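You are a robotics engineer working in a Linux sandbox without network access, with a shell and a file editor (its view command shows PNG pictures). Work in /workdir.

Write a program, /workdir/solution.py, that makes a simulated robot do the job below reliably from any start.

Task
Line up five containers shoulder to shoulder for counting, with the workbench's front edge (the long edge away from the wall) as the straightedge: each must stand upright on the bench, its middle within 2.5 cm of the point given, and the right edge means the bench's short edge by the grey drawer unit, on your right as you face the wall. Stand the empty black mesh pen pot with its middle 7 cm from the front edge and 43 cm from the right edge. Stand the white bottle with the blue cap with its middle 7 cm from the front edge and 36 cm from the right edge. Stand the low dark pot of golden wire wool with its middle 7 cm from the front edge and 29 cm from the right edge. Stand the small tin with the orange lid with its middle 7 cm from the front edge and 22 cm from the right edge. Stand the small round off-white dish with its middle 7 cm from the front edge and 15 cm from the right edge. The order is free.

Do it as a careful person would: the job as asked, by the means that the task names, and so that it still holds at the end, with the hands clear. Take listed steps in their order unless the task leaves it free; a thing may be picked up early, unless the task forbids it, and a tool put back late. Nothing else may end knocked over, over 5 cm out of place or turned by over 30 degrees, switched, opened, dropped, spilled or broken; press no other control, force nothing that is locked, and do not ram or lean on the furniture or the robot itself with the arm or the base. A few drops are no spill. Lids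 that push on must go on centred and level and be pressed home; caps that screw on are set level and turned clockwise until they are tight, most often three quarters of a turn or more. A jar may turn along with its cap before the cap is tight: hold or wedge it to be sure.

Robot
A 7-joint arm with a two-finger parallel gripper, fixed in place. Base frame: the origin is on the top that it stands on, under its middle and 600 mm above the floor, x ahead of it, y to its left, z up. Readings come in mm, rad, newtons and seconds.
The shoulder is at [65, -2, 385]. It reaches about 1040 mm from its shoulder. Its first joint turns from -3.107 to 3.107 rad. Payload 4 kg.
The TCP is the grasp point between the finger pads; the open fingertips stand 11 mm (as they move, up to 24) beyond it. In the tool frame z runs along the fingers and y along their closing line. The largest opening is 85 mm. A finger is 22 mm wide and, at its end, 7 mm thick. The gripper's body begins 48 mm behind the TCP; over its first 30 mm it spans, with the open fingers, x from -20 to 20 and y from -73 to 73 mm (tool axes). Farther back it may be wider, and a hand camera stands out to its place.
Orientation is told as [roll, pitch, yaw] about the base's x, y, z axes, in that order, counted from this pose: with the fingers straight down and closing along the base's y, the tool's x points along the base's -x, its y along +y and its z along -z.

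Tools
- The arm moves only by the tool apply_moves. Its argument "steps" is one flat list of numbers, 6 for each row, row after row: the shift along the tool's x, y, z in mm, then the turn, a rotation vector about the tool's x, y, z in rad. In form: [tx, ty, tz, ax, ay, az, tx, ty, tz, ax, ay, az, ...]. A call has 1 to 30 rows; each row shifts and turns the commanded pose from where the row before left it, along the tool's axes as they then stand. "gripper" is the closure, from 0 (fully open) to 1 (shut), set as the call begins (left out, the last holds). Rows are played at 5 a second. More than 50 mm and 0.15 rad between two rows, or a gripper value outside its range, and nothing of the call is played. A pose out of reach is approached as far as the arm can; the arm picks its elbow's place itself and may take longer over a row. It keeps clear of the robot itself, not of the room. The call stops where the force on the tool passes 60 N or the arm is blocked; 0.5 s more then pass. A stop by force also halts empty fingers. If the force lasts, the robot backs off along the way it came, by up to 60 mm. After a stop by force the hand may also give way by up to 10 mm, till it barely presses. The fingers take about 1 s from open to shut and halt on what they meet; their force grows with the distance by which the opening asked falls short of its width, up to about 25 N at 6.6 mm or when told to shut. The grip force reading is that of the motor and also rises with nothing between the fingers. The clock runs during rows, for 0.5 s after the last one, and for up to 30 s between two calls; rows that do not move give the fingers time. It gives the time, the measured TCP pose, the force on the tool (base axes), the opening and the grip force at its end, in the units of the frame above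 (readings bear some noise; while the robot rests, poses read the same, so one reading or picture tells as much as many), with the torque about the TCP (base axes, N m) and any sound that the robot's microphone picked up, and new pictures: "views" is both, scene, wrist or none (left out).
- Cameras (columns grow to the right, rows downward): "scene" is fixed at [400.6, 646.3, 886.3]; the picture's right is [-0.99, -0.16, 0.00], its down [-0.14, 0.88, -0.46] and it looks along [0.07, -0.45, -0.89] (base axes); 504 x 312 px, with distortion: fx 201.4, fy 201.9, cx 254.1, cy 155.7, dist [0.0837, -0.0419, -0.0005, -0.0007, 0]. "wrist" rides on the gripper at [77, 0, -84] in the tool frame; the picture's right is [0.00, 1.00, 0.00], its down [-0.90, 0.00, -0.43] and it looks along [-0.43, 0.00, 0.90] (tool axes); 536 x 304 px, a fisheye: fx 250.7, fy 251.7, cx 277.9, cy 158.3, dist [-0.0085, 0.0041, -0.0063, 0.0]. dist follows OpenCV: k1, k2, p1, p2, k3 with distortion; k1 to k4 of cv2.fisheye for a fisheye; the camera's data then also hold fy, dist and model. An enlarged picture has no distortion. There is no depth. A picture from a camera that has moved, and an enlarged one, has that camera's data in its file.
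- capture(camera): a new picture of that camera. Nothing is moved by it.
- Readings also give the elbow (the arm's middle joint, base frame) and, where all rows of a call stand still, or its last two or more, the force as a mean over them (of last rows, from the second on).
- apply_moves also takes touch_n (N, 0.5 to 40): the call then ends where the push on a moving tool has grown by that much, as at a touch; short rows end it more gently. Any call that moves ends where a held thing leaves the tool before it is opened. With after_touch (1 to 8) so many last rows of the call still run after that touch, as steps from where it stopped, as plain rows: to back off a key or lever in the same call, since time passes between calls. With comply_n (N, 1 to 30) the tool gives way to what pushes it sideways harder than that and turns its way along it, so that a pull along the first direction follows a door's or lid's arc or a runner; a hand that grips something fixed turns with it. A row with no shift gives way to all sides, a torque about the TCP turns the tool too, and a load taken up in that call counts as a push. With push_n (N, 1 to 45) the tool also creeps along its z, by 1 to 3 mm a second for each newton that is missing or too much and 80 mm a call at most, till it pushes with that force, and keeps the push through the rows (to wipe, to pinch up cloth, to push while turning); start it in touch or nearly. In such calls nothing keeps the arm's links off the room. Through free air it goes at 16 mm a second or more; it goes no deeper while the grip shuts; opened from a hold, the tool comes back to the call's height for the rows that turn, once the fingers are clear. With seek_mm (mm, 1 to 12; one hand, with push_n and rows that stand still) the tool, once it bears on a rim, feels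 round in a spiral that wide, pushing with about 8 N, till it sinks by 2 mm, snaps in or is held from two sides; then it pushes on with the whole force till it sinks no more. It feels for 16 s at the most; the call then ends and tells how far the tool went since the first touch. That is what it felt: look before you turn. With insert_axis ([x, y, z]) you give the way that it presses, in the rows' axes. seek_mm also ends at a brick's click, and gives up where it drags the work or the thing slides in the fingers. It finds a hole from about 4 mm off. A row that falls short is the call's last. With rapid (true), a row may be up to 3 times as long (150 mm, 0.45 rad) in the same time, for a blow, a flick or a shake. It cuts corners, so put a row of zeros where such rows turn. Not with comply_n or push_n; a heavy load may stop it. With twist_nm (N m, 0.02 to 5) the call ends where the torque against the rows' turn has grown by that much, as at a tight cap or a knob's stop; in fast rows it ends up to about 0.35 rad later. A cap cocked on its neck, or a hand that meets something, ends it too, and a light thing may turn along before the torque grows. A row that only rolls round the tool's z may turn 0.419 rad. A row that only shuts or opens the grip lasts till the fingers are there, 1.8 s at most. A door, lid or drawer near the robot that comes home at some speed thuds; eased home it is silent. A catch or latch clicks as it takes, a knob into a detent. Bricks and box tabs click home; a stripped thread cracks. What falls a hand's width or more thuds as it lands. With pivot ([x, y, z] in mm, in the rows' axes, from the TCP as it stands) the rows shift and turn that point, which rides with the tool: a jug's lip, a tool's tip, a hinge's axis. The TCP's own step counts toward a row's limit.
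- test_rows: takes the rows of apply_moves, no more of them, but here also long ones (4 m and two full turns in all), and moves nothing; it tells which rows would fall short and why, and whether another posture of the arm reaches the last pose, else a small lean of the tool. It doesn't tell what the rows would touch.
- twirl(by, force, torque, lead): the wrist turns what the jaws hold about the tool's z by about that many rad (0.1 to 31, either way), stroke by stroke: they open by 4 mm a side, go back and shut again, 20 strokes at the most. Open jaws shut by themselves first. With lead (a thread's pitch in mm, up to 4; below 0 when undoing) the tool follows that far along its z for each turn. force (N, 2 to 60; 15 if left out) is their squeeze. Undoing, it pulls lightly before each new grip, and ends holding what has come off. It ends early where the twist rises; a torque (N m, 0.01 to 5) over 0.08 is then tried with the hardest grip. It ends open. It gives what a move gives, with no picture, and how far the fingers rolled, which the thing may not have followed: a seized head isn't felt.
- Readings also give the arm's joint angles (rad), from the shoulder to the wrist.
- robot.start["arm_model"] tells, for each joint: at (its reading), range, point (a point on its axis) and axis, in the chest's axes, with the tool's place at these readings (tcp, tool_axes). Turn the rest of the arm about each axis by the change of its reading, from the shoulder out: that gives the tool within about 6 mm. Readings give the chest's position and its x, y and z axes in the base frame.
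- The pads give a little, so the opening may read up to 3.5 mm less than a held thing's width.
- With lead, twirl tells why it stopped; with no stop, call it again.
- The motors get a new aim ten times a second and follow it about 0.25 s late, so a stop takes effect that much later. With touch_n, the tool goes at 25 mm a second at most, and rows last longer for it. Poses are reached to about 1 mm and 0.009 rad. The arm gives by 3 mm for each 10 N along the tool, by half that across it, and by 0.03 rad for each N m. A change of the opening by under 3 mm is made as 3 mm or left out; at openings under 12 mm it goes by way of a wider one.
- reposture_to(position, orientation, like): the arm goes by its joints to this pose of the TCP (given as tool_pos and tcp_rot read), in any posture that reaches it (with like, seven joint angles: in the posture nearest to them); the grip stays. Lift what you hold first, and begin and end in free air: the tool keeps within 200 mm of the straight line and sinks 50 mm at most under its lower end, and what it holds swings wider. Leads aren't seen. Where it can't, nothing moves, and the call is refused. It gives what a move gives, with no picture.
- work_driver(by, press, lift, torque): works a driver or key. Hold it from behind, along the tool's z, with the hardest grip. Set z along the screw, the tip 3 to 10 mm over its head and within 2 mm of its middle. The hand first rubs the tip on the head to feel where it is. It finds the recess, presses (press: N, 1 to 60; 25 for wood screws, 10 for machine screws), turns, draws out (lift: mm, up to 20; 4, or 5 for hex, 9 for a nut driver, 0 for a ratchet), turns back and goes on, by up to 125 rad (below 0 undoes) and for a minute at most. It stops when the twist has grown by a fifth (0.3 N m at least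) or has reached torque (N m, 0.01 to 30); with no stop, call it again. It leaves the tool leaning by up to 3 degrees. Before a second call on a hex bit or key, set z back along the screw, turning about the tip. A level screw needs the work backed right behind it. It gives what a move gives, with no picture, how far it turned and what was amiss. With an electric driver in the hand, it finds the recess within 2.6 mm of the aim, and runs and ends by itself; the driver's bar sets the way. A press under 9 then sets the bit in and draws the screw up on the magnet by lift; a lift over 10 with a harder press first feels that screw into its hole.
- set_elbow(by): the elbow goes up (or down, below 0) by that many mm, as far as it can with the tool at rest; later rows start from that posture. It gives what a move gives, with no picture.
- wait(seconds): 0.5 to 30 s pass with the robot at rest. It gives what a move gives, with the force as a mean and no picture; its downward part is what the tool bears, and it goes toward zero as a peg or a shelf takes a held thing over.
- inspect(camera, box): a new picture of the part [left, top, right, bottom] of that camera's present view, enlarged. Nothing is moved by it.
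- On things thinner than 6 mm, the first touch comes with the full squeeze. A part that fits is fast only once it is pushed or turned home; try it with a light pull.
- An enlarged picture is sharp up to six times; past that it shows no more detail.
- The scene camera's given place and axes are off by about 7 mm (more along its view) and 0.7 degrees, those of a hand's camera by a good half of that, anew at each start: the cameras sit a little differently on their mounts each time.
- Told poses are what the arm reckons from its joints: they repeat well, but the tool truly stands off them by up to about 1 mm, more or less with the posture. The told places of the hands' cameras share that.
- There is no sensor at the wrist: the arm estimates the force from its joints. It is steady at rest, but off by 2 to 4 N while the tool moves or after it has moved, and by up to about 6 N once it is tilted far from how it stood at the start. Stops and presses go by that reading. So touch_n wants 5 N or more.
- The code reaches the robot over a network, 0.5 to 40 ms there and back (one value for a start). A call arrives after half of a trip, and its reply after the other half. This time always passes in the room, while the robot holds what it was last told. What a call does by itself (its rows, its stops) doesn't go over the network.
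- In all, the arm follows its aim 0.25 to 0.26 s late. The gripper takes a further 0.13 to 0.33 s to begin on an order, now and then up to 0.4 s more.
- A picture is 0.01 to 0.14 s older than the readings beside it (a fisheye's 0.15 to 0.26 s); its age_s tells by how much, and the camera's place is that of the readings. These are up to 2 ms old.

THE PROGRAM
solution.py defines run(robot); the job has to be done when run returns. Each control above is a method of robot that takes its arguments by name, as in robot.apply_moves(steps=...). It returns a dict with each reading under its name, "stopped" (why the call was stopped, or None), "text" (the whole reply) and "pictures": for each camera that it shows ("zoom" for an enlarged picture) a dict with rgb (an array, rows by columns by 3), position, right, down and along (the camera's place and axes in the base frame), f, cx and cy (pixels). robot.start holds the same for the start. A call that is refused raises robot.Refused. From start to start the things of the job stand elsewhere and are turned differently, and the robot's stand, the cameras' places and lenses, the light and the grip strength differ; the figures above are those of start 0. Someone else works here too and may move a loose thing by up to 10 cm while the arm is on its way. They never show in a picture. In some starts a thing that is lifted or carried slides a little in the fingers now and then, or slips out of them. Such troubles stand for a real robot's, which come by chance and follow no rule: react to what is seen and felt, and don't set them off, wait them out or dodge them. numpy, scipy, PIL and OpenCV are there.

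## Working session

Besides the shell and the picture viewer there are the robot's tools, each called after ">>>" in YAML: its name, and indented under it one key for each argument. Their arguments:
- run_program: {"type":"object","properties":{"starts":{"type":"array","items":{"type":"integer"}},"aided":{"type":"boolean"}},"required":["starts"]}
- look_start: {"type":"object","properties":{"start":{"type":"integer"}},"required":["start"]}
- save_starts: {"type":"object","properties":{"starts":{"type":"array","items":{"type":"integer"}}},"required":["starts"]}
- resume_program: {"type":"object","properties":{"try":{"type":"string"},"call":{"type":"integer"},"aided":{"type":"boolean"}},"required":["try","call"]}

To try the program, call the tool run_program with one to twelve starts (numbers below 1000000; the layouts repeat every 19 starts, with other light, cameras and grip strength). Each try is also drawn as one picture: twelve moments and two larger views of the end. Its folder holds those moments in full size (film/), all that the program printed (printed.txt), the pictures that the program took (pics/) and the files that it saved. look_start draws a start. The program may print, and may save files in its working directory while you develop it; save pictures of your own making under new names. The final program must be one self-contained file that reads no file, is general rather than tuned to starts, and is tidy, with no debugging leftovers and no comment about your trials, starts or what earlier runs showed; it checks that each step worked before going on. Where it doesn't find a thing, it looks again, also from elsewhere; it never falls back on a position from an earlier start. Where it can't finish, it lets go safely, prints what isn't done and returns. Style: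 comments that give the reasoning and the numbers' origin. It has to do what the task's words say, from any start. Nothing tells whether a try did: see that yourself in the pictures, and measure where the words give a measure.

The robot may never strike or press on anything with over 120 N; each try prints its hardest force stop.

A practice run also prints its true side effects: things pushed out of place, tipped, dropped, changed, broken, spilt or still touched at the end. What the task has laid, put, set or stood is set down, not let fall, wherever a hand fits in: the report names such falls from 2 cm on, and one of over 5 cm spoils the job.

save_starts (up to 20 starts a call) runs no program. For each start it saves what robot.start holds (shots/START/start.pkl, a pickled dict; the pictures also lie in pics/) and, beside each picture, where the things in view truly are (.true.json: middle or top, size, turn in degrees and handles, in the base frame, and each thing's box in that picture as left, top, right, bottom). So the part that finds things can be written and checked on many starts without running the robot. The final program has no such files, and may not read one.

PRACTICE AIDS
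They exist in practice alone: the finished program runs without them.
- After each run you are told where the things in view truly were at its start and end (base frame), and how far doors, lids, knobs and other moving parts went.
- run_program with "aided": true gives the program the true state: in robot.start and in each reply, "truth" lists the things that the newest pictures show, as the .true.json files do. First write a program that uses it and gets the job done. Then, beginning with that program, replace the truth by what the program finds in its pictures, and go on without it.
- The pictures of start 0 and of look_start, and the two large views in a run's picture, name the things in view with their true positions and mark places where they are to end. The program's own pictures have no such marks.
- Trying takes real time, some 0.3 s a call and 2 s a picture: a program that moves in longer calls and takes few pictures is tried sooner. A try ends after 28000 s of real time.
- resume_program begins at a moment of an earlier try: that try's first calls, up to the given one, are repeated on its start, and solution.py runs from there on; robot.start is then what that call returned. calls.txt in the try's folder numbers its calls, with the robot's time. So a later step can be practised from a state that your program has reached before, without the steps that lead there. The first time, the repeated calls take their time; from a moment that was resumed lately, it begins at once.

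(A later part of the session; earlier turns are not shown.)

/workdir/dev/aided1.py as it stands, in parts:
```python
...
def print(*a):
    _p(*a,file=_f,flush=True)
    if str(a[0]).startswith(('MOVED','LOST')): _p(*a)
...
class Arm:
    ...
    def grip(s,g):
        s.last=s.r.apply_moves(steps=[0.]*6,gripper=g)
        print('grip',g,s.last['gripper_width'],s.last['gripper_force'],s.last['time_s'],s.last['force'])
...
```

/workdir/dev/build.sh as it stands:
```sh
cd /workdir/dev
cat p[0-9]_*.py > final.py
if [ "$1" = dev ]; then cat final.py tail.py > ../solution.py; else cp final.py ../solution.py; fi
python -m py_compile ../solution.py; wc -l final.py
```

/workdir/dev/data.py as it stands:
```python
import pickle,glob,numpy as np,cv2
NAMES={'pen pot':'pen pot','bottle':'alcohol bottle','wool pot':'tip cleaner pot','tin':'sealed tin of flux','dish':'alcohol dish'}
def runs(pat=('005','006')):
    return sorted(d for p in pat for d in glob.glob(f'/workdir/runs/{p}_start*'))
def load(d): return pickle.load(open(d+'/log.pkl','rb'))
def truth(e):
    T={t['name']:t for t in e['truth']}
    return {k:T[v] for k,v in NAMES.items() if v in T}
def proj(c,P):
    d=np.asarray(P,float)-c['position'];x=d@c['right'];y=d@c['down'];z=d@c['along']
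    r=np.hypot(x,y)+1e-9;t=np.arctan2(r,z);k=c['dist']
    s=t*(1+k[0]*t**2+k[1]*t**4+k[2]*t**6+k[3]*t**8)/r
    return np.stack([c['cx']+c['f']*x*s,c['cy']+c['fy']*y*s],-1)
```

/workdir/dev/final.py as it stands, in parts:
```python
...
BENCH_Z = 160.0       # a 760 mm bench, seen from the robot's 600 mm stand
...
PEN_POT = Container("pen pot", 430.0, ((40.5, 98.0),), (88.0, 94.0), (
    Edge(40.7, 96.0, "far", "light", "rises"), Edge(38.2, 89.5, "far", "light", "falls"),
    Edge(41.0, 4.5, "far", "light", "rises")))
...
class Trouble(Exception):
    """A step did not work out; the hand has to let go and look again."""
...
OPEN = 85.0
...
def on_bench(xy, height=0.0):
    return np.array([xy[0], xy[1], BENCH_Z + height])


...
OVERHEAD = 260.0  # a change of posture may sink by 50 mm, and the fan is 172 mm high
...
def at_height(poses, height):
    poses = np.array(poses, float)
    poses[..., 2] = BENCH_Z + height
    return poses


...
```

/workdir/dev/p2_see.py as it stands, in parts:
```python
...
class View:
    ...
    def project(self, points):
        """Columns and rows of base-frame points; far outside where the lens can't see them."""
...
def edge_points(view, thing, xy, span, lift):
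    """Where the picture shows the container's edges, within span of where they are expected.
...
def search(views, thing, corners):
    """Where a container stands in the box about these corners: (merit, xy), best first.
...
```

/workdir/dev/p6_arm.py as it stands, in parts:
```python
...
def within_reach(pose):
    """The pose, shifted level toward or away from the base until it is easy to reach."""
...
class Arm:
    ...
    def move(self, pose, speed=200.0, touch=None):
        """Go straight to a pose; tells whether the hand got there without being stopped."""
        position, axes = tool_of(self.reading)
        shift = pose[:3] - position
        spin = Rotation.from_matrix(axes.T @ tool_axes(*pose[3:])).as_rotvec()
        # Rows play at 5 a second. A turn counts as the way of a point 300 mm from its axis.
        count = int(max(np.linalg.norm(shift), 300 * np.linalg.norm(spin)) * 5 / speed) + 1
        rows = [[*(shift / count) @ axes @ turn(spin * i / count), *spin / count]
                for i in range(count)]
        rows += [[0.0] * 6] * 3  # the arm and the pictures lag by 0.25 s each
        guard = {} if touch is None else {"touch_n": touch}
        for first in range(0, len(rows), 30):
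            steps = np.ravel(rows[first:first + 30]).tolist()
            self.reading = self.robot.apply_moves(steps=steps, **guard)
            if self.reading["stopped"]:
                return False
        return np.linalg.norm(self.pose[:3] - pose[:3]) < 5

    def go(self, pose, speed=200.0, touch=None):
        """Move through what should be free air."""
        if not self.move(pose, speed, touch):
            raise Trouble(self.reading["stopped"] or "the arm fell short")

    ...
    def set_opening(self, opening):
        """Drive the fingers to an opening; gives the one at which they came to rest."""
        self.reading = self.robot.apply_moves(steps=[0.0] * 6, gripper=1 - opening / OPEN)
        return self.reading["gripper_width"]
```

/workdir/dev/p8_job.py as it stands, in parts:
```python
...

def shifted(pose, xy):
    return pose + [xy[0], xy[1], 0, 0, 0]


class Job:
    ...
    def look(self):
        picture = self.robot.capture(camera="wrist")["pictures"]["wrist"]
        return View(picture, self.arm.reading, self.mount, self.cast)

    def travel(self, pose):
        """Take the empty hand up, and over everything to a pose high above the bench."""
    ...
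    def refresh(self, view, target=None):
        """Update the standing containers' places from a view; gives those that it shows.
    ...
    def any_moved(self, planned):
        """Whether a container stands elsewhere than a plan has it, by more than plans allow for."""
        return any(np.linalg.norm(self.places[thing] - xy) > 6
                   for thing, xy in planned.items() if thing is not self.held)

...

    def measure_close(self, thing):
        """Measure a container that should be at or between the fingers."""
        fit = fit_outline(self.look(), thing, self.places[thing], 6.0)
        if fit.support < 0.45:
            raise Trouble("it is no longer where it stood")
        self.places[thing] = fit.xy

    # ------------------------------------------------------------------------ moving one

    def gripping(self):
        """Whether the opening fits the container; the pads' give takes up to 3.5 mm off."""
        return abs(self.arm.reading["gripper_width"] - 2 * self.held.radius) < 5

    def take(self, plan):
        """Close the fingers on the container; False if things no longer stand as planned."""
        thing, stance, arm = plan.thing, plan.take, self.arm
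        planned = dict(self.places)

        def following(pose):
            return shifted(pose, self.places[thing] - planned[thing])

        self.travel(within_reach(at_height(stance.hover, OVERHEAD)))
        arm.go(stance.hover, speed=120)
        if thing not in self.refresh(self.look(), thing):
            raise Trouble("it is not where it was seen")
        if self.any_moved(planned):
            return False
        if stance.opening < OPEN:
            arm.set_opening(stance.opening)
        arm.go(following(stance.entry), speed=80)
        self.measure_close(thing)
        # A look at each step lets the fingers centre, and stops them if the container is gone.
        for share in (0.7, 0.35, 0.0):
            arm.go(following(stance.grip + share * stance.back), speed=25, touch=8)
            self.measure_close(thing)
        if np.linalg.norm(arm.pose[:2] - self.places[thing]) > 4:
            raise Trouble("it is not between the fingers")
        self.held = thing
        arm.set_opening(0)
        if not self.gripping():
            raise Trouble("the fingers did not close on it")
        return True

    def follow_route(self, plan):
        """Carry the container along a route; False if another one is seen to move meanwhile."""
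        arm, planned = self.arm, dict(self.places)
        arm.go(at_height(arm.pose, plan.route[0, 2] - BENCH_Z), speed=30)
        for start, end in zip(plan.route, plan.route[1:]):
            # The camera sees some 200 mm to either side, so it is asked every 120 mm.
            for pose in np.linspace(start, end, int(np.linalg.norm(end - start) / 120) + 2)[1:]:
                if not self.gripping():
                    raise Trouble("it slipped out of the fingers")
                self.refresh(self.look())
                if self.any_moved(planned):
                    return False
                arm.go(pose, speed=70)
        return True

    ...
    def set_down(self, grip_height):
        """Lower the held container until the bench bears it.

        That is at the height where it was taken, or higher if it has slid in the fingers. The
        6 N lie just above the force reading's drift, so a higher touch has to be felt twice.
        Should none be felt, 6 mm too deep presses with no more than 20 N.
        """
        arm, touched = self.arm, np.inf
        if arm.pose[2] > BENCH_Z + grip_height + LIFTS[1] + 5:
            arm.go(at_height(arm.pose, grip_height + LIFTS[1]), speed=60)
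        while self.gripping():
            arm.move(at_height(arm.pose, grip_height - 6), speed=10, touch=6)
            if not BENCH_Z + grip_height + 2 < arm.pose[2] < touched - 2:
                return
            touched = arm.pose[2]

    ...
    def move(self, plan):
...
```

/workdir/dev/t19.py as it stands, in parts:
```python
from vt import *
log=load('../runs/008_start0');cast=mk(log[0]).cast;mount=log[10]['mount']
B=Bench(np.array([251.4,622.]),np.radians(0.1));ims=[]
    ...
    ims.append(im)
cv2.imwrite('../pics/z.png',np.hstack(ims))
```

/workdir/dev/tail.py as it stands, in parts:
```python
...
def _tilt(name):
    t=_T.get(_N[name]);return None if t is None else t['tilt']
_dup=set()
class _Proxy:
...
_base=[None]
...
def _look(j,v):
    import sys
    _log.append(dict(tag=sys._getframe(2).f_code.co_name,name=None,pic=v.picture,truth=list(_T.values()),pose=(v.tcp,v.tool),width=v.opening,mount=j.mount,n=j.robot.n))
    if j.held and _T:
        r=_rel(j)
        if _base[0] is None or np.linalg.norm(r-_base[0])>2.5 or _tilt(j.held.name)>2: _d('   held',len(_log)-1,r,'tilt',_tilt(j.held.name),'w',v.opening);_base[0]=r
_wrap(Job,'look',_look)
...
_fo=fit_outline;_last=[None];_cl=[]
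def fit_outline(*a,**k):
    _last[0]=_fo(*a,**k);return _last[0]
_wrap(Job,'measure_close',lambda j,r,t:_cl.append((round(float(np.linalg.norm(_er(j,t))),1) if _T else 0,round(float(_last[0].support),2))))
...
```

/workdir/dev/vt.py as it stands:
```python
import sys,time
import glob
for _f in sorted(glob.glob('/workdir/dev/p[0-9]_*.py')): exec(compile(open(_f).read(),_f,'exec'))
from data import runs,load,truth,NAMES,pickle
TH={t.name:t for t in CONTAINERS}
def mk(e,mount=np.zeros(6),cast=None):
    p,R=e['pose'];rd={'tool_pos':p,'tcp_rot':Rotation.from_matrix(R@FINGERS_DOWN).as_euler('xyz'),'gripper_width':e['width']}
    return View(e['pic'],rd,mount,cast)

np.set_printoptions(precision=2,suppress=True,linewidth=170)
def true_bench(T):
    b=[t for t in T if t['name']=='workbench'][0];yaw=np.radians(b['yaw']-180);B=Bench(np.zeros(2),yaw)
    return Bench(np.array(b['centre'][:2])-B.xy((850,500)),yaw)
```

```bash
cd /workdir/dev; python - <<'E'
s=open('p8_job.py').read()
a=s.index('    def measure_close(');b=s.index('    # ------------------------------------------------------------------------ moving one')
s=s[:a]+'''    def measure_close(self, thing):
        """Measure a container that should be below or between the fingers."""
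        view = self.look()
        self.refresh(view, thing)
        # This near, the pen pot's mesh no longer blurs to grey, and only its outline is known.
        fit = fit_outline(view, thing, self.places[thing], 6.0)
        if fit.support < 0.45:
            raise Trouble("it is no longer where it stood")
        self.places[thing] = fit.xy

    def has_sunk(self, view, grip_height):
        """Whether the held container looks as if it had slid down to the very fingertips."""
        lift = view.tcp[2] - BENCH_Z - grip_height
        supports = [fit_outline(view, self.held, view.tcp[:2], 3.0, lift - slide).support
                    for slide in (0, 6, 12, 18, 24)]
        return max(supports[2:]) > max(*supports[:2], 0.55) + 0.05

'''+s[b:]
a=s.index('    def take(');b=s.index('    def follow_route(')
s=s[:a]+'''    def take(self, plan):
        """Close the fingers on the container; False if things no longer stand as planned."""
        thing, stance, arm = plan.thing, plan.take, self.arm
        planned = dict(self.places)
        self.travel(within_reach(at_height(stance.hover, OVERHEAD)))
        arm.go(stance.hover, speed=120)
        if stance.opening < OPEN:
            arm.set_opening(stance.opening)
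        # The hand comes in short, guarded steps. The look after each lets the fingers centre,
        # and stops them if anything has been moved.
        for pose in [stance.hover, *steps(stance.hover, stance.entry, 50),
                     *steps(stance.entry, stance.grip, 25)]:
            arm.go(shifted(pose, self.places[thing] - planned[thing]), speed=25, touch=8)
            self.measure_close(thing)
            if self.any_moved(planned):
                return False
        if np.linalg.norm(arm.pose[:2] - self.places[thing]) > 4:
            raise Trouble("it is not between the fingers")
        self.held = thing
        arm.set_opening(0)
        if not self.gripping():
            raise Trouble("the fingers did not close on it")
        return True

'''+s[b:]
s=s.replace('''            for pose in np.linspace(start, end, int(np.linalg.norm(end - start) / 120) + 2)[1:]:
                if not self.gripping():
                    raise Trouble("it slipped out of the fingers")
                self.refresh(self.look())
                if self.any_moved(planned):
''','''            for pose in steps(start, end, 120):
                view = self.look()
                if not self.gripping() or self.has_sunk(view, plan.take.grip[2] - BENCH_Z):
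                    raise Trouble("it is slipping out of the fingers")
                self.refresh(view)
                if self.any_moved(planned):
''')
s=s.replace('''def shifted(pose, xy):''','''def steps(start, end, longest):
    """Poses that lead from start to end in even steps."""
    count = int(np.linalg.norm(end[:3] - start[:3]) / longest) + 1
    return np.linspace(start, end, count + 1)[1:]


def shifted(pose, xy):''')
s=s.replace('''        That is at the height where it was taken, or higher if it has slid in the fingers. The
        6 N lie just above the force reading's drift, so a higher touch has to be felt twice.
        Should none be felt, 6 mm too deep presses with no more than 20 N.
''','''        That is at the height where it was taken, or higher if it has slid in the fingers. The
        6 N lie just above the force reading's drift, so a higher touch has to be felt twice.
        The aim lies 12 mm deeper, since a touch counts only while the rows still move.
''').replace("at_height(arm.pose, grip_height - 6), speed=10, touch=6","at_height(arm.pose, grip_height - 12), speed=9, touch=6")
open('p8_job.py','w').write(s)
s=open('p6_arm.py').read()
s=s.replace('''            steps = np.ravel(rows[first:first + 30]).tolist()
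            self.reading = self.robot.apply_moves(steps=steps, **guard)
''','''            numbers = np.ravel(rows[first:first + 30]).tolist()
            self.reading = self.robot.apply_moves(steps=numbers, **guard)
''')
open('p6_arm.py','w').write(s)
s=open('tail.py').read()
s=s.replace("_dup=set()","_dup={'hub chip','magnetic post','quartz crystal','usb-a socket','usb-c socket','circuit board'}")
s=s.replace("if _base[0] is None or np.linalg.norm(r-_base[0])>2.5 or _tilt(j.held.name)>2:","if _base[0] is None: _base[0]=r\n        if np.linalg.norm(r-_base[0])>2.5 or _tilt(j.held.name)>2:")
s=s.replace("def fit_outline(*a,**k):\n    _last[0]","def fit_outline(*a,**k):\n    _last[0]")
open('tail.py','w').write(s)
E
cat > rep.py <<'E'
# compact report: python dev/rep.py 010
import sys,glob,re,numpy as np
for d in sorted(glob.glob(f'/workdir/runs/{sys.argv[1]}_start*'),key=lambda d:int(d.split('start')[-1])):
    print('==',d.split('/')[-1],'layout',int(d.split('start')[-1])%19);last=None;sup=[]
    for l in open(d+'/dbg.txt'):
        l=l.rstrip()
        if l.startswith('PLAN'):
            last=l
            odd=('lift 18' not in l or any(int(m)<10 for m in re.findall(r' m (-?\d+)',l)) or re.search(r'op (?!85)',l))
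            if odd or len(sys.argv)>2: print(l[:170]);last=None
            continue
        if l.startswith('  take True'): sup+=[float(x) for x in re.findall(r', ([\d.]+)\)',l)];continue
        if l.startswith('  down') and 'True' in l and abs(float(l.split()[1]))<2: continue
        if l.startswith('  put miss') and float(l.split()[2])<4: continue
        if l.startswith('survey') and '#' not in l and not sup: continue
        if l.startswith('check_row'):
            v=[float(x) for x in re.findall(r': ([\d.]+|inf)',l)]
            if max(v)<5: continue
        if l.startswith('cpu'): print('  ',l,'min support',min(sup or [0]));continue
        if last: print(last[:150]);last=None
        print(l[:170])
E
sh build.sh dev
```

```text
1257 final.py
```

>>> run_program:
  starts: [22,23,24,25,27,28,31,32]
  aided: true

```text
start 22: the program ran to its end; ended at 271 s after 168 calls; force stops 0; side effects: none; picture: runs/010_start22/film.png
truly, at the start (base frame, mm): pen pot middle [876.0, 425.0, 209.0], turned 97.0 degrees; workbench middle [1100.0, 120.0, -220.0], turned 180.0 degrees; alcohol bottle middle [534.0, 495.0, 215.0], turned -178.0 degrees; tip cleaner pot middle [650.0, 420.0, 175.0], turned 180.0 degrees; sealed tin of flux middle [813.0, 237.0, 179.0], turned 10.0 degrees; alcohol dish middle [986.0, 267.0, 173.0], turned 89.0 degrees; soldering iron middle [415.0, 165.0, 194.0], turned -90.0 degrees; iron cord middle [329.0, 151.0, 166.0]; tube of solder wire middle [495.0, 242.0, 169.0], turned -90.0 degrees; iron rest middle [415.0, 155.0, 182.0], turned -90.0 degrees; lid middle [534.0, 495.0, 266.0], turned -178.0 degrees; tweezers leaf middle [536.0, 254.0, 165.0], turned to -0.0 degrees (shut 0.0, open 4.0);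 tweezers middle [541.0, 245.0, 165.0], turned -90.0 degrees; magnetic post middle [620.0, 217.0, 173.0], turned 180.0 degrees; magnetic post middle [632.0, 270.0, 173.0], turned 180.0 degrees; steel holder plate middle [650.0, 240.0, 162.0], turned 180.0 degrees
truly, at the end (base frame, mm): pen pot middle [682.0, 550.0, 209.0], turned 111.0 degrees; workbench middle [1100.0, 120.0, -220.0], turned 180.0 degrees; alcohol bottle middle [613.0, 549.0, 215.0], turned 145.0 degrees; tip cleaner pot middle [541.0, 549.0, 175.0], turned -178.0 degrees; sealed tin of flux middle [472.0, 550.0, 179.0], turned 9.0 degrees; alcohol dish middle [403.0, 550.0, 173.0], turned 107.0 degrees; lid middle [613.0, 549.0, 266.0], turned 145.0 degrees; brass wool middle [541.0, 549.0, 178.0], turned -178.0 degrees; tube of solder wire middle [495.0, 242.0, 169.0], turned -90.0 degrees; magnetic post middle [632.0, 270.0, 173.0], turned 180.0 degrees; tweezers middle [541.0, 245.0, 165.0], turned -90.0 degrees; tweezers leaf middle [536.0, 254.0, 165.0], turned to -0.0 degrees (shut 0.0, open 4.0); steel holder plate middle [650.0, 240.0, 162.0], turned 180.0 degrees; soldering iron middle [415.0, 165.0, 194.0], turned -90.0 degrees; iron rest middle [415.0, 155.0, 182.0], turned -90.0 degrees; iron cord middle [329.0, 151.0, 166.0]
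truly, parts that move: tweezers leaf turns from 0 (shut) to 4 (open) degrees: -0 at the start, -0 to -0 on the way, -0 at the end; fan rotor turns from 0 (shut) to 360 (open) degrees: -0 at the start, -0 to -0 on the way, -0 at the end; heat dial turns from -60 (shut) to 60 (open) degrees: -60 at the start, -60 to -60 on the way, -60 at the end; station power switch turns from -12 (shut) to 12 (open) degrees: -12 at the start, -12 to -12 on the way, -12 at the end; fan switch turns from -12 (shut) to 12 (open) degrees: -12 at the start, -12 to -12 on the way, -12 at the end; tablet home key slides from 0 (shut) to 1 (open) mm: -0 at the start, -0 to -0 on the way, -0 at the end
The pen pot stands 2 mm from its point.
The bottle stands 2 mm from its point.
The wool pot stands 1 mm from its point.
The tin stands 1 mm from its point.
The dish stands 1 mm from its point.

start 23: the program ran to its end; ended at 438 s after 285 calls; force stops 0; side effects: none; picture: runs/010_start23/film.png
truly, at the start (base frame, mm): pen pot middle [808.0, 391.0, 209.0], turned -88.0 degrees; workbench middle [1150.0, 120.0, -220.0], turned 180.0 degrees; alcohol bottle middle [547.0, 459.0, 215.0], turned 164.0 degrees; tip cleaner pot middle [700.0, 420.0, 175.0], turned 180.0 degrees; sealed tin of flux middle [996.0, 348.0, 179.0], turned 90.0 degrees; alcohol dish middle [901.0, 57.0, 173.0], turned 172.0 degrees; soldering iron middle [465.0, 165.0, 194.0], turned -90.0 degrees; iron cord middle [379.0, 151.0, 166.0]; iron rest middle [465.0, 155.0, 182.0], turned -90.0 degrees; heat dial middle [413.0, -120.0, 204.0], turned to -60.0 degrees (shut -60.0, open 60.0); station power switch middle [470.0, -123.0, 184.0], turned to -12.0 degrees (shut -12.0,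 open 12.0); tube of solder wire middle [545.0, 242.0, 169.0], turned -90.0 degrees; soldering station middle [435.0, -190.0, 204.0], turned 180.0 degrees; tweezers leaf middle [586.0, 254.0, 165.0], turned to -0.0 degrees (shut 0.0, open 4.0); tweezers middle [591.0, 245.0, 165.0], turned -90.0 degrees; magnetic post middle [670.0, 217.0, 173.0], turned 180.0 degrees
truly, at the end (base frame, mm): pen pot middle [730.0, 552.0, 209.0], turned -76.0 degrees; workbench middle [1150.0, 120.0, -220.0], turned 180.0 degrees; alcohol bottle middle [660.0, 551.0, 215.0], turned 139.0 degrees; tip cleaner pot middle [589.0, 551.0, 175.0], turned -179.0 degrees; sealed tin of flux middle [520.0, 551.0, 179.0], turned 96.0 degrees; alcohol dish middle [450.0, 551.0, 173.0], turned -161.0 degrees; lid middle [660.0, 551.0, 266.0], turned 139.0 degrees; brass wool middle [589.0, 551.0, 178.0], turned -179.0 degrees; tube of solder wire middle [545.0, 242.0, 169.0], turned -90.0 degrees; tweezers leaf middle [586.0, 254.0, 165.0], turned to -0.0 degrees (shut 0.0, open 4.0); tweezers middle [591.0, 245.0, 165.0], turned -90.0 degrees; magnetic post middle [682.0, 270.0, 173.0], turned 180.0 degrees; steel holder plate middle [700.0, 240.0, 162.0], turned 180.0 degrees; soldering iron middle [465.0, 165.0, 194.0], turned -90.0 degrees; iron rest middle [465.0, 155.0, 182.0], turned -90.0 degrees; iron cord middle [379.0, 151.0, 166.0]
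truly, parts that move: heat dial turns from -60 (shut) to 60 (open) degrees: -60 at the start, -60 to -60 on the way, -60 at the end; station power switch turns from -12 (shut) to 12 (open) degrees: -12 at the start, -12 to -12 on the way, -12 at the end; tweezers leaf turns from 0 (shut) to 4 (open) degrees: -0 at the start, -0 to -0 on the way, -0 at the end; fan rotor turns from 0 (shut) to 360 (open) degrees: -0 at the start, -0 to -0 on the way, -0 at the end; fan switch turns from -12 (shut) to 12 (open) degrees: -12 at the start, -12 to -12 on the way, -12 at the end; tablet home key slides from 0 (shut) to 1 (open) mm: -0 at the start, -0 to -0 on the way, -0 at the end
The pen pot: it is no longer where it stood. Looking again.
The pen pot: it is no longer where it stood. Looking again.
The pen pot: it is no longer where it stood. Looking again.
The pen pot: it is no longer where it stood. Looking again.
The pen pot: it is no longer where it stood. Looking again.
The pen pot: it is no longer where it stood. Looking again.
The pen pot: it is no longer where it stood. Looking again.
The pen pot: it is no longer where it stood. Looking again.
The pen pot stands 5 mm from its point.
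The bottle stands 0 mm from its point.
The wool pot stands 2 mm from its point.
The tin stands 1 mm from its point.
The dish stands 1 mm from its point.

start 24: the program ran to its end; ended at 277 s after 170 calls; force stops 0; side effects: none; picture: runs/010_start24/film.png
truly, at the start (base frame, mm): pen pot middle [820.0, 390.0, 209.0], turned 180.0 degrees; workbench middle [1100.0, 70.0, -220.0], turned 180.0 degrees; alcohol bottle middle [497.0, 309.0, 215.0], turned -174.0 degrees; tip cleaner pot middle [650.0, 370.0, 175.0], turned -180.0 degrees; sealed tin of flux middle [888.0, 134.0, 179.0], turned 89.0 degrees; alcohol dish middle [816.0, -10.0, 173.0], turned -16.0 degrees; lid middle [497.0, 309.0, 266.0], turned -174.0 degrees; soldering iron middle [415.0, 115.0, 194.0], turned -90.0 degrees; iron cord middle [329.0, 101.0, 166.0]; tube of solder wire middle [495.0, 192.0, 169.0], turned -90.0 degrees; iron rest middle [415.0, 105.0, 182.0], turned -90.0 degrees; tweezers leaf middle [536.0, 204.0, 165.0], turned to -0.0 degrees (shut 0.0, open 4.0)
truly, at the end (base frame, mm): pen pot middle [680.0, 500.0, 209.0], turned -169.0 degrees; workbench middle [1100.0, 70.0, -220.0], turned 180.0 degrees; alcohol bottle middle [611.0, 499.0, 215.0], turned 156.0 degrees; tip cleaner pot middle [540.0, 500.0, 175.0], turned -178.0 degrees; sealed tin of flux middle [472.0, 501.0, 179.0], turned 106.0 degrees; alcohol dish middle [401.0, 499.0, 173.0], turned 12.0 degrees; lid middle [611.0, 499.0, 266.0], turned 156.0 degrees; brass wool middle [540.0, 500.0, 178.0], turned -178.0 degrees; tube of solder wire middle [495.0, 192.0, 169.0], turned -90.0 degrees; tweezers leaf middle [536.0, 204.0, 165.0], turned to -0.0 degrees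 (shut 0.0, open 4.0); tweezers middle [541.0, 195.0, 165.0], turned -90.0 degrees; magnetic post middle [632.0, 220.0, 173.0], turned 180.0 degrees; magnetic post middle [680.0, 212.0, 173.0], turned 180.0 degrees; steel holder plate middle [650.0, 190.0, 162.0], turned 180.0 degrees; magnetic post middle [620.0, 167.0, 173.0], turned 180.0 degrees; soldering iron middle [415.0, 115.0, 194.0], turned -90.0 degrees
truly, parts that move: tweezers leaf turns from 0 (shut) to 4 (open) degrees: -0 at the start, -0 to -0 on the way, -0 at the end; fan rotor turns from 0 (shut) to 360 (open) degrees: -0 at the start, -0 to -0 on the way, -0 at the end; heat dial turns from -60 (shut) to 60 (open) degrees: -60 at the start, -60 to -60 on the way, -60 at the end; station power switch turns from -12 (shut) to 12 (open) degrees: -12 at the start, -12 to -12 on the way, -12 at the end; fan switch turns from -12 (shut) to 12 (open) degrees: -12 at the start, -12 to -12 on the way, -12 at the end; tablet home key slides from 0 (shut) to 1 (open) mm: -0 at the start, -0 to -0 on the way, -0 at the end
The pen pot stands 1 mm from its point.
The bottle stands 0 mm from its point.
The wool pot stands 1 mm from its point.
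The tin stands 2 mm from its point.
The dish stands 0 mm from its point.

start 25: the program ran to its end; ended at 286 s after 177 calls; force stops 0; side effects: none; picture: runs/010_start25/film.png
truly, at the start (base frame, mm): pen pot middle [877.0, 478.0, 209.0], turned -87.0 degrees; workbench middle [1100.0, 170.0, -220.0], turned 180.0 degrees; alcohol bottle middle [577.0, 515.0, 215.0], turned 97.0 degrees; tip cleaner pot middle [650.0, 470.0, 175.0], turned -180.0 degrees; sealed tin of flux middle [820.0, 350.0, 179.0], turned 180.0 degrees; alcohol dish middle [882.0, 125.0, 173.0], turned -73.0 degrees; heat dial middle [363.0, -70.0, 204.0], turned to -60.0 degrees (shut -60.0, open 60.0); soldering station middle [385.0, -140.0, 204.0], turned 180.0 degrees; station power switch middle [420.0, -73.0, 184.0], turned to -12.0 degrees (shut -12.0, open 12.0); fan rotor middle [640.0, -79.0, 264.0], turned to -0.0 degrees (shut 0.0, open 360.0); soldering station plug middle [480.0, -338.0, 330.0], turned 180.0 degrees; fume fan middle [640.0, -85.0, 246.0], turned 180.0 degrees; soldering station cord middle [457.0, -288.0, 197.0]; iron rest middle [415.0, 205.0, 182.0], turned -90.0 degrees; iron cord middle [329.0, 201.0, 166.0]; soldering iron middle [415.0, 215.0, 194.0], turned -90.0 degrees
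truly, at the end (base frame, mm): pen pot middle [683.0, 598.0, 209.0], turned -48.0 degrees; workbench middle [1100.0, 170.0, -220.0], turned 180.0 degrees; alcohol bottle middle [612.0, 598.0, 215.0], turned 76.0 degrees; tip cleaner pot middle [543.0, 598.0, 175.0], turned -180.0 degrees; sealed tin of flux middle [473.0, 598.0, 179.0], turned 175.0 degrees; alcohol dish middle [402.0, 599.0, 173.0], turned -46.0 degrees; lid middle [612.0, 598.0, 266.0], turned 76.0 degrees; brass wool middle [543.0, 598.0, 178.0], turned -180.0 degrees; tube of solder wire middle [495.0, 292.0, 169.0], turned -90.0 degrees; magnetic post middle [632.0, 320.0, 173.0], turned 180.0 degrees; tweezers middle [541.0, 295.0, 165.0], turned -90.0 degrees; tweezers leaf middle [536.0, 304.0, 165.0], turned to -0.0 degrees (shut 0.0, open 4.0); magnetic post middle [680.0, 312.0, 173.0], turned 180.0 degrees; steel holder plate middle [650.0, 290.0, 162.0], turned 180.0 degrees; soldering iron middle [415.0, 215.0, 194.0], turned -90.0 degrees; magnetic post middle [668.0, 260.0, 173.0], turned 180.0 degrees
truly, parts that move: heat dial turns from -60 (shut) to 60 (open) degrees: -60 at the start, -60 to -60 on the way, -60 at the end; station power switch turns from -12 (shut) to 12 (open) degrees: -12 at the start, -12 to -12 on the way, -12 at the end; fan rotor turns from 0 (shut) to 360 (open) degrees: -0 at the start, -0 to -0 on the way, -0 at the end; fan switch turns from -12 (shut) to 12 (open) degrees: -12 at the start, -12 to -12 on the way, -12 at the end; tweezers leaf turns from 0 (shut) to 4 (open) degrees: -0 at the start, -0 to -0 on the way, -0 at the end; tablet home key slides from 0 (shut) to 1 (open) mm: -0 at the start, -0 to -0 on the way, -0 at the end
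The pen pot stands 1 mm from its point.
The bottle stands 0 mm from its point.
The wool pot stands 2 mm from its point.
The tin stands 1 mm from its point.
The dish stands 1 mm from its point.

start 27: the program ran to its end; ended at 260 s after 165 calls; force stops 0; side effects: none; picture: runs/010_start27/film.png
truly, at the start (base frame, mm): pen pot middle [801.0, 460.0, 209.0], turned -1.0 degrees; workbench middle [1100.0, 170.0, -220.0], turned 180.0 degrees; alcohol bottle middle [501.0, 598.0, 215.0], turned 85.0 degrees; tip cleaner pot middle [650.0, 470.0, 175.0], turned 180.0 degrees; sealed tin of flux middle [767.0, 293.0, 179.0], turned 169.0 degrees; alcohol dish middle [848.0, 130.0, 173.0], turned 174.0 degrees; iron cord middle [329.0, 201.0, 166.0]; soldering iron middle [415.0, 215.0, 194.0], turned -90.0 degrees; iron rest middle [415.0, 205.0, 182.0], turned -90.0 degrees; tube of solder wire middle [495.0, 292.0, 169.0], turned -90.0 degrees
truly, at the end (base frame, mm): pen pot middle [682.0, 600.0, 209.0], turned 11.0 degrees; workbench middle [1100.0, 170.0, -220.0], turned 180.0 degrees; alcohol bottle middle [612.0, 599.0, 215.0], turned 43.0 degrees; tip cleaner pot middle [543.0, 600.0, 175.0], turned -179.0 degrees; sealed tin of flux middle [472.0, 600.0, 179.0], turned 178.0 degrees; alcohol dish middle [402.0, 600.0, 173.0], turned -158.0 degrees; lid middle [612.0, 599.0, 266.0], turned 43.0 degrees; brass wool middle [543.0, 600.0, 178.0], turned -179.0 degrees; tube of solder wire middle [495.0, 292.0, 169.0], turned -90.0 degrees; magnetic post middle [632.0, 320.0, 173.0], turned 180.0 degrees; tweezers leaf middle [536.0, 304.0, 165.0], turned to -0.0 degrees (shut 0.0, open 4.0); magnetic post middle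 [680.0, 312.0, 173.0], turned 180.0 degrees; steel holder plate middle [650.0, 290.0, 162.0], turned 180.0 degrees; soldering iron middle [415.0, 215.0, 194.0], turned -90.0 degrees; iron rest middle [415.0, 205.0, 182.0], turned -90.0 degrees
truly, parts that move: fan rotor turns from 0 (shut) to 360 (open) degrees: -0 at the start, -0 to -0 on the way, -0 at the end; heat dial turns from -60 (shut) to 60 (open) degrees: -60 at the start, -60 to -60 on the way, -60 at the end; station power switch turns from -12 (shut) to 12 (open) degrees: -12 at the start, -12 to -12 on the way, -12 at the end; tweezers leaf turns from 0 (shut) to 4 (open) degrees: -0 at the start, -0 to -0 on the way, -0 at the end; fan switch turns from -12 (shut) to 12 (open) degrees: -12 at the start, -12 to -12 on the way, -12 at the end; tablet home key slides from 0 (shut) to 1 (open) mm: -0 at the start, -0 to -0 on the way, -0 at the end
The pen pot stands 1 mm from its point.
The bottle stands 1 mm from its point.
The wool pot stands 3 mm from its point.
The tin stands 1 mm from its point.
The dish stands 1 mm from its point.

start 28: the program ran to its end; ended at 309 s after 193 calls; force stops 0; side effects: none; picture: runs/010_start28/film.png
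truly, at the start (base frame, mm): pen pot middle [853.0, 429.0, 209.0], turned -172.0 degrees; workbench middle [1100.0, 120.0, -220.0], turned 180.0 degrees; alcohol bottle middle [403.0, 472.0, 215.0], turned 3.0 degrees; tip cleaner pot middle [650.0, 420.0, 175.0], turned 180.0 degrees; sealed tin of flux middle [828.0, 274.0, 179.0], turned 74.0 degrees; alcohol dish middle [800.0, 177.0, 173.0], turned 1.0 degrees; lid middle [403.0, 472.0, 266.0], turned 3.0 degrees; soldering iron middle [415.0, 165.0, 194.0], turned -90.0 degrees; iron cord middle [329.0, 151.0, 166.0]; tube of solder wire middle [495.0, 242.0, 169.0], turned -90.0 degrees; iron rest middle [415.0, 155.0, 182.0], turned -90.0 degrees; tweezers leaf middle [536.0, 254.0, 165.0], turned to -0.0 degrees (shut 0.0, open 4.0); tweezers middle [541.0, 245.0, 165.0], turned -90.0 degrees; magnetic post middle [632.0, 270.0, 173.0], turned 180.0 degrees; magnetic post middle [620.0, 217.0, 173.0], turned 180.0 degrees; brass wool middle [650.0, 420.0, 178.0], turned 180.0 degrees
truly, at the end (base frame, mm): pen pot middle [681.0, 551.0, 209.0], turned -158.0 degrees; workbench middle [1100.0, 120.0, -220.0], turned 180.0 degrees; alcohol bottle middle [612.0, 551.0, 215.0], turned -42.0 degrees; tip cleaner pot middle [542.0, 552.0, 175.0], turned -176.0 degrees; sealed tin of flux middle [471.0, 551.0, 179.0], turned 62.0 degrees; alcohol dish middle [400.0, 551.0, 173.0], turned 23.0 degrees; lid middle [612.0, 551.0, 266.0], turned -42.0 degrees; brass wool middle [543.0, 550.0, 178.0], turned -176.0 degrees; tube of solder wire middle [495.0, 242.0, 169.0], turned -90.0 degrees; magnetic post middle [632.0, 270.0, 173.0], turned 180.0 degrees; tweezers leaf middle [536.0, 254.0, 165.0],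 turned to -0.0 degrees (shut 0.0, open 4.0); magnetic post middle [680.0, 262.0, 173.0], turned 180.0 degrees; steel holder plate middle [650.0, 240.0, 162.0], turned 180.0 degrees; soldering iron middle [415.0, 165.0, 194.0], turned -90.0 degrees; iron rest middle [415.0, 155.0, 182.0], turned -90.0 degrees
truly, parts that move: tweezers leaf turns from 0 (shut) to 4 (open) degrees: -0 at the start, -0 to -0 on the way, -0 at the end; fan rotor turns from 0 (shut) to 360 (open) degrees: -0 at the start, -0 to -0 on the way, -0 at the end; heat dial turns from -60 (shut) to 60 (open) degrees: -60 at the start, -60 to -60 on the way, -60 at the end; station power switch turns from -12 (shut) to 12 (open) degrees: -12 at the start, -12 to -12 on the way, -12 at the end; fan switch turns from -12 (shut) to 12 (open) degrees: -12 at the start, -12 to -12 on the way, -12 at the end; tablet home key slides from 0 (shut) to 1 (open) mm: -0 at the start, -0 to -0 on the way, -0 at the end
The wool pot: it is slipping out of the fingers. Looking again.
The pen pot stands 1 mm from its point.
The bottle stands 1 mm from its point.
The wool pot stands 1 mm from its point.
The tin stands 1 mm from its point.
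The dish stands 1 mm from its point.

start 31: the program ran to its end; ended at 297 s after 178 calls; force stops 0; side effects: none; picture: runs/010_start31/film.png
truly, at the start (base frame, mm): pen pot middle [820.0, 440.0, 209.0], turned 180.0 degrees; workbench middle [1100.0, 120.0, -220.0], turned 180.0 degrees; alcohol bottle middle [433.0, 396.0, 215.0], turned 72.0 degrees; tip cleaner pot middle [650.0, 420.0, 175.0], turned 180.0 degrees; sealed tin of flux middle [943.0, 318.0, 179.0], turned -82.0 degrees; alcohol dish middle [792.0, 85.0, 173.0], turned 98.0 degrees; lid middle [433.0, 396.0, 266.0], turned 72.0 degrees; iron cord middle [329.0, 151.0, 166.0]; soldering iron middle [415.0, 165.0, 194.0], turned -90.0 degrees
truly, at the end (base frame, mm): pen pot middle [682.0, 548.0, 209.0], turned -169.0 degrees; workbench middle [1100.0, 120.0, -220.0], turned 180.0 degrees; alcohol bottle middle [610.0, 546.0, 215.0], turned 9.0 degrees; tip cleaner pot middle [542.0, 549.0, 175.0], turned -179.0 degrees; sealed tin of flux middle [470.0, 547.0, 179.0], turned -82.0 degrees; alcohol dish middle [400.0, 547.0, 173.0], turned 129.0 degrees; lid middle [610.0, 546.0, 266.0], turned 9.0 degrees; brass wool middle [542.0, 549.0, 178.0], turned -179.0 degrees; tube of solder wire middle [495.0, 242.0, 169.0], turned -90.0 degrees; magnetic post middle [632.0, 270.0, 173.0], turned 180.0 degrees; tweezers middle [541.0, 245.0, 165.0], turned -90.0 degrees; tweezers leaf middle [536.0, 254.0, 165.0], turned to -0.0 degrees (shut 0.0, open 4.0); magnetic post middle [680.0, 262.0, 173.0], turned 180.0 degrees; steel holder plate middle [650.0, 240.0, 162.0], turned 180.0 degrees; magnetic post middle [620.0, 217.0, 173.0], turned 180.0 degrees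; soldering iron middle [415.0, 165.0, 194.0], turned -90.0 degrees
truly, parts that move: fan rotor turns from 0 (shut) to 360 (open) degrees: -0 at the start, -0 to -0 on the way, -0 at the end; heat dial turns from -60 (shut) to 60 (open) degrees: -60 at the start, -60 to -60 on the way, -60 at the end; station power switch turns from -12 (shut) to 12 (open) degrees: -12 at the start, -12 to -12 on the way, -12 at the end; tweezers leaf turns from 0 (shut) to 4 (open) degrees: -0 at the start, -0 to -0 on the way, -0 at the end; fan switch turns from -12 (shut) to 12 (open) degrees: -12 at the start, -12 to -12 on the way, -12 at the end; tablet home key slides from 0 (shut) to 1 (open) mm: -0 at the start, -0 to -0 on the way, -0 at the end
The pen pot stands 0 mm from its point.
The bottle stands 1 mm from its point.
The wool pot stands 1 mm from its point.
The tin stands 2 mm from its point.
The dish stands 2 mm from its point.

start 32: the program ran to its end; ended at 300 s after 193 calls; force stops 0; side effects: none; picture: runs/010_start32/film.png
truly, at the start (base frame, mm): pen pot middle [821.0, 450.0, 209.0], turned -88.0 degrees; workbench middle [1150.0, 120.0, -220.0], turned 180.0 degrees; alcohol bottle middle [501.0, 591.0, 215.0], turned -98.0 degrees; tip cleaner pot middle [700.0, 420.0, 175.0], turned 180.0 degrees; sealed tin of flux middle [992.0, 318.0, 179.0], turned -9.0 degrees; alcohol dish middle [827.0, 257.0, 173.0], turned 176.0 degrees; soldering iron middle [465.0, 165.0, 194.0], turned -90.0 degrees; iron cord middle [379.0, 151.0, 166.0]; iron rest middle [465.0, 155.0, 182.0], turned -90.0 degrees; tube of solder wire middle [545.0, 242.0, 169.0], turned -90.0 degrees; tweezers leaf middle [586.0, 254.0, 165.0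], turned to -0.0 degrees (shut 0.0, open 4.0); tweezers middle [591.0, 245.0, 165.0], turned -90.0 degrees; lid middle [501.0, 591.0, 266.0], turned -98.0 degrees; magnetic post middle [670.0, 217.0, 173.0], turned 180.0 degrees; magnetic post middle [682.0, 270.0, 173.0], turned 180.0 degrees; steel holder plate middle [700.0, 240.0, 162.0], turned 180.0 degrees
truly, at the end (base frame, mm): pen pot middle [732.0, 549.0, 209.0], turned -79.0 degrees; workbench middle [1150.0, 120.0, -220.0], turned 180.0 degrees; alcohol bottle middle [662.0, 550.0, 215.0], turned -135.0 degrees; tip cleaner pot middle [592.0, 550.0, 175.0], turned -179.0 degrees; sealed tin of flux middle [520.0, 550.0, 179.0], turned -1.0 degrees; alcohol dish middle [450.0, 549.0, 173.0], turned -172.0 degrees; lid middle [662.0, 550.0, 266.0], turned -135.0 degrees; brass wool middle [592.0, 550.0, 178.0], turned -179.0 degrees; tube of solder wire middle [545.0, 242.0, 169.0], turned -90.0 degrees; tweezers leaf middle [586.0, 254.0, 165.0], turned to -0.0 degrees (shut 0.0, open 4.0); tweezers middle [591.0, 245.0, 165.0], turned -90.0 degrees; magnetic post middle [682.0, 270.0, 173.0], turned 180.0 degrees; steel holder plate middle [700.0, 240.0, 162.0], turned 180.0 degrees; magnetic post middle [670.0, 217.0, 173.0], turned 180.0 degrees; soldering iron middle [465.0, 165.0, 194.0], turned -90.0 degrees; iron rest middle [465.0, 155.0, 182.0], turned -90.0 degrees
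truly, parts that move: tweezers leaf turns from 0 (shut) to 4 (open) degrees: -0 at the start, -0 to -0 on the way, -0 at the end; heat dial turns from -60 (shut) to 60 (open) degrees: -60 at the start, -60 to -60 on the way, -60 at the end; station power switch turns from -12 (shut) to 12 (open) degrees: -12 at the start, -12 to -12 on the way, -12 at the end; fan rotor turns from 0 (shut) to 360 (open) degrees: -0 at the start, -0 to -0 on the way, -0 at the end; fan switch turns from -12 (shut) to 12 (open) degrees: -12 at the start, -12 to -12 on the way, -12 at the end; tablet home key slides from 0 (shut) to 1 (open) mm: -0 at the start, -0 to -0 on the way, -0 at the end
The bottle: it is slipping out of the fingers. Looking again.
The pen pot stands 1 mm from its point.
The bottle stands 2 mm from its point.
The wool pot stands 1 mm from its point.
The tin stands 1 mm from its point.
The dish stands 1 mm from its point.
```

```bash
cd /workdir; python dev/rep.py 010 | uniq | cut -c1-170 | awk '!(/! take/)' | head -70
```

```text
== 010_start22 layout 3
   cpu 24 t 270.7 min support 0.5
== 010_start23 layout 4
PLAN #16 p7 pen pot lean 36 h 88 | sw 0 bk 29/40 op 85 m 18 | sw 0 bk 29/40 op 85 m 18 | lift 18 [[509, 232], [485, 125], [430, 70]]
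  ! measure_close it is no longer where it stood # 26
  find_again pen pot [1.4 1.4] 0 p 10
PLAN #31 p11 pen pot lean 36 h 88 | sw 0 bk 29/40 op 85 m 18 | sw 0 bk 29/40 op 85 m 18 | lift 18 [[509, 229], [485, 125], [430, 70]]
   MOVED# 39 can capacitor [662.0, 108.0, 167.0] [662.0, 92.0, 167.0] 0 tcp [782.8 377.5 288.1]
  ! measure_close it is no longer where it stood # 41
  find_again pen pot [1.2 1.1] 0 p 14
PLAN #46 p15 pen pot lean 36 h 88 | sw 0 bk 29/40 op 85 m 18 | sw 0 bk 29/40 op 85 m 18 | lift 18 [[509, 230], [485, 125], [430, 70]]
   MOVED# 52 can capacitor [662.0, 92.0, 167.0] [662.0, 108.0, 167.0] 0 tcp [783.8 378.6 309.8]
  ! measure_close it is no longer where it stood # 54
  find_again pen pot [1.4 1.2] 0 p 17
PLAN #59 p18 pen pot lean 36 h 88 | sw 0 bk 29/40 op 85 m 18 | sw 0 bk 29/40 op 85 m 18 | lift 18 [[509, 229], [485, 125], [430, 70]]
  ! measure_close it is no longer where it stood # 69
  find_again pen pot [1.2 1.3] 0 p 21
PLAN #74 p22 pen pot lean 36 h 88 | sw 0 bk 29/40 op 85 m 18 | sw 0 bk 29/40 op 85 m 18 | lift 18 [[509, 229], [485, 125], [430, 70]]
  ! measure_close it is no longer where it stood # 84
  find_again pen pot [1.6 1.2] 0 p 25
PLAN #89 p26 pen pot lean 36 h 88 | sw 0 bk 29/40 op 85 m 18 | sw 0 bk 29/40 op 85 m 18 | lift 18 [[509, 229], [485, 125], [430, 70]]
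  ! measure_close it is no longer where it stood # 99
  find_again pen pot [1.6 1.2] 0 p 29
PLAN #104 p30 pen pot lean 36 h 88 | sw 0 bk 29/40 op 85 m 18 | sw 0 bk 29/40 op 85 m 18 | lift 18 [[509, 229], [485, 125], [430, 70]]
  ! measure_close it is no longer where it stood # 114
  find_again pen pot [1.4 1.3] 0 p 33
PLAN #119 p34 pen pot lean 36 h 88 | sw 0 bk 29/40 op 85 m 18 | sw 0 bk 29/40 op 85 m 18 | lift 18 [[509, 229], [485, 125], [430, 70]]
  ! measure_close it is no longer where it stood # 129
  find_again pen pot [1.5 1.2] 0 p 37
   cpu 34 t 438.0 min support 0.47
== 010_start24 layout 5
   cpu 25 t 277.0 min support 0.68
== 010_start25 layout 6
PLAN #19 p8 pen pot lean 54 h 88 | sw 0 bk 55/40 op 85 m 17 | sw 24 bk 55/40 op 85 m 16 | lift 18 [[626, 189], [430, 70]]
   MOVED# 26 pen pot [877.0, 478.0, 209.0] [919.0, 417.0, 209.0] 0 tcp [829.3 451.4 310.6]
  take False 85.2 [(1.0, 0.93), (0.4, 0.86)]
   cpu 24 t 286.2 min support 0.7
== 010_start27 layout 8
PLAN #91 p31 tin lean 18 h 28 | sw -12 bk 13/40 op 85 m 17 | sw -36 bk 13/40 op 85 m 16 | lift 18 [[515, 377], [525, 325], [485, 245], [205, 125], [22
   MOVED# 110 can capacitor [602.0, 158.0, 167.0] [612.0, 158.0, 167.0] 0 tcp [776.6 344.  206.8]
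   cpu 23 t 260.5 min support 0.62
== 010_start28 layout 9
PLAN #67 p23 wool pot lean 36 h 25 | sw 0 bk 27/37 op 85 m 18 | sw -12 bk 27/37 op 85 m 17 | lift 18 [[398, 200], [285, 125], [290, 70]]
  ! follow_route it is slipping out of the fingers # 84
  down 12.8 True [ 0.6  0.8  0.   1.5  0.   0.2 -0. ]
  find_again wool pot [0.4 0.9] 0 p 29
PLAN #121 p39 tin lean 36 h 28 | sw 12 bk 29/40 op 85 m 17 | sw -36 bk 29/40 op 85 m 17 | lift 18 [[577, 348], [485, 245], [205, 125], [220, 70]]
   held 49 [ -0.7   0.3 -29.6] tilt 2 w 52.8
   cpu 28 t 308.6 min support 0.57
== 010_start31 layout 12
PLAN #16 p7 pen pot lean 42 h 88 | sw 0 bk 36/40 op 85 m 18 | sw 0 bk 36/40 op 85 m 18 | lift 18 [[569, 178], [430, 70]]
   MOVED# 20 pen pot [820.0, 440.0, 209.0] [864.0, 520.0, 209.0] 0 tcp [786.9 420.3 420.2]
  take False 85.0 [(1.1, 0.85)]
PLAN #49 p17 bottle lean 48 h 60 | sw 24 bk 53/48 op 85 m 16 | sw -36 bk 53/48 op 85 m 16 | lift 18 [[182, 224], [360, 70]]
   held 23 [  1.2   0.2 -64.1] tilt 2 w 44.9
  down 3.1 True [ 1.2  1.   0.5  1.2 -2.5 -0.5  1.7]
PLAN #102 p34 tin lean 54 h 28 | sw 0 bk 55/40 op 85 m 17 | sw -36 bk 55/40 op 85 m 16 | lift 18 [[691, 299], [205, 125], [220, 70]]
   held 45 [ -1.    0.1 -31. ] tilt 2 w 52.6
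   cpu 26 t 297.3 min support 0.71
== 010_start32 layout 13
PLAN #41 p15 bottle lean 48 h 60 | sw 0 bk 53/48 op 85 m 17 | sw -24 bk 53/48 op 85 m 16 | lift 18 [[199, 28], [360, 70]]
  ! follow_route it is slipping out of the fingers # 58
  down 14.7 True [ 0.9  0.8  0.   1.6  0.  -0.1 -0. ]
  find_again bottle [-1.1  0.5] 0 p 21
PLAN #120 p39 tin lean 60 h 28 | sw 0 bk 57/33 op 85 m 14 | sw -24 bk 57/33 op 85 m 16 | lift 18 [[691, 301], [205, 125], [220, 70]]
   held 48 [ -0.6  -0.3 -31.4] tilt 2 w 52.8
  down 2.7 True [ 1.3  1.   0.4  1.7 -0.8 -0.5  0.1]
   cpu 25 t 299.9 min support 0.52
```

```bash
cd /workdir/dev; cat > t21.py <<'E'
from vt import *
ims=[]
for d,i in (('010_start23',8),('010_start23',9),('010_start23',13),('010_start22',10),('010_start32',10),('010_start24',10)):
    log=load('../runs/'+d);e=log[i];cast=mk(log[0]).cast
    v=mk(e,e['mount'],cast);th=PEN_POT
    xy=np.array(truth(e)['pen pot']['centre'][:2],float);f=fit_outline(v,th,xy,6.)
    out=[]
    for ed in th.edges:
        t1=replace(th,edges=(ed,));pl,r,vis,tot=edge_points(v,t1,f.xy,2.7,0.);m=np.linalg.norm(pl-f.xy,axis=1)-r
        out.append((int(vis),int((abs(m)<0.9).sum()),np.percentile(m,[10,50,90]).round(1) if len(m) else None))
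    print(d,i,f.xy-xy,round(f.support,2),out)
    S=2;im=cv2.resize(e['pic']['rgb'][...,::-1].copy(),None,fx=S,fy=S,interpolation=cv2.INTER_CUBIC)
    def P(p): return tuple(((np.array(v.project(p))+.5)*S).astype(int).tolist())
    for ed,c in zip(th.edges,((0,0,255),(0,255,0),(255,0,255))):
        pl,r,vis,tot=edge_points(v,replace(th,edges=(ed,)),f.xy,2.7,0.)
        for p in pl: cv2.circle(im,P(on_bench(p,ed.height)),2,c,-1)
    ims.append(im[:,290:830])
cv2.imwrite('../pics/z.png',np.vstack([np.hstack(ims[i:i+3]) for i in range(0,6,3)]))
E
python t21.py
```

```text
010_start23 8 [0.7  0.68] 0.46 [(72, 30, array([0.2, 1.1, 2. ])), (72, 35, array([0.2, 0.9, 1.8])), (72, 31, array([0.2, 1. , 1.7]))]
010_start23 9 [0.62 0.6 ] 0.43 [(68, 28, array([0.2, 1.1, 2.3])), (72, 33, array([0.1, 1.1, 2.2])), (72, 31, array([0. , 1.1, 2.2]))]
010_start23 13 [0.7  0.72] 0.45 [(71, 30, array([0.2, 1.1, 2.3])), (72, 33, array([0.1, 1. , 2.2])), (72, 33, array([0.2, 1. , 2.2]))]
010_start22 10 [-0.53 -0.78] 0.53 [(56, 20, array([0.4, 0.9, 1.3])), (69, 50, array([-0.2,  0.5,  1. ])), (72, 36, array([0.1, 0.9, 2. ]))]
010_start32 10 [-0.    0.44] 0.53 [(52, 34, array([0.1, 0.4, 1.3])), (63, 49, array([-0.1,  0.3,  1. ])), (72, 18, array([0.5, 1.1, 1.7]))]
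010_start24 10 [0.42 0.42] 0.68 [(42, 30, array([-1.4,  0.2,  1.2])), (54, 46, array([-1.1, -0.2,  0.8])), (72, 35, array([-1. ,  0.4,  2.2]))]
```

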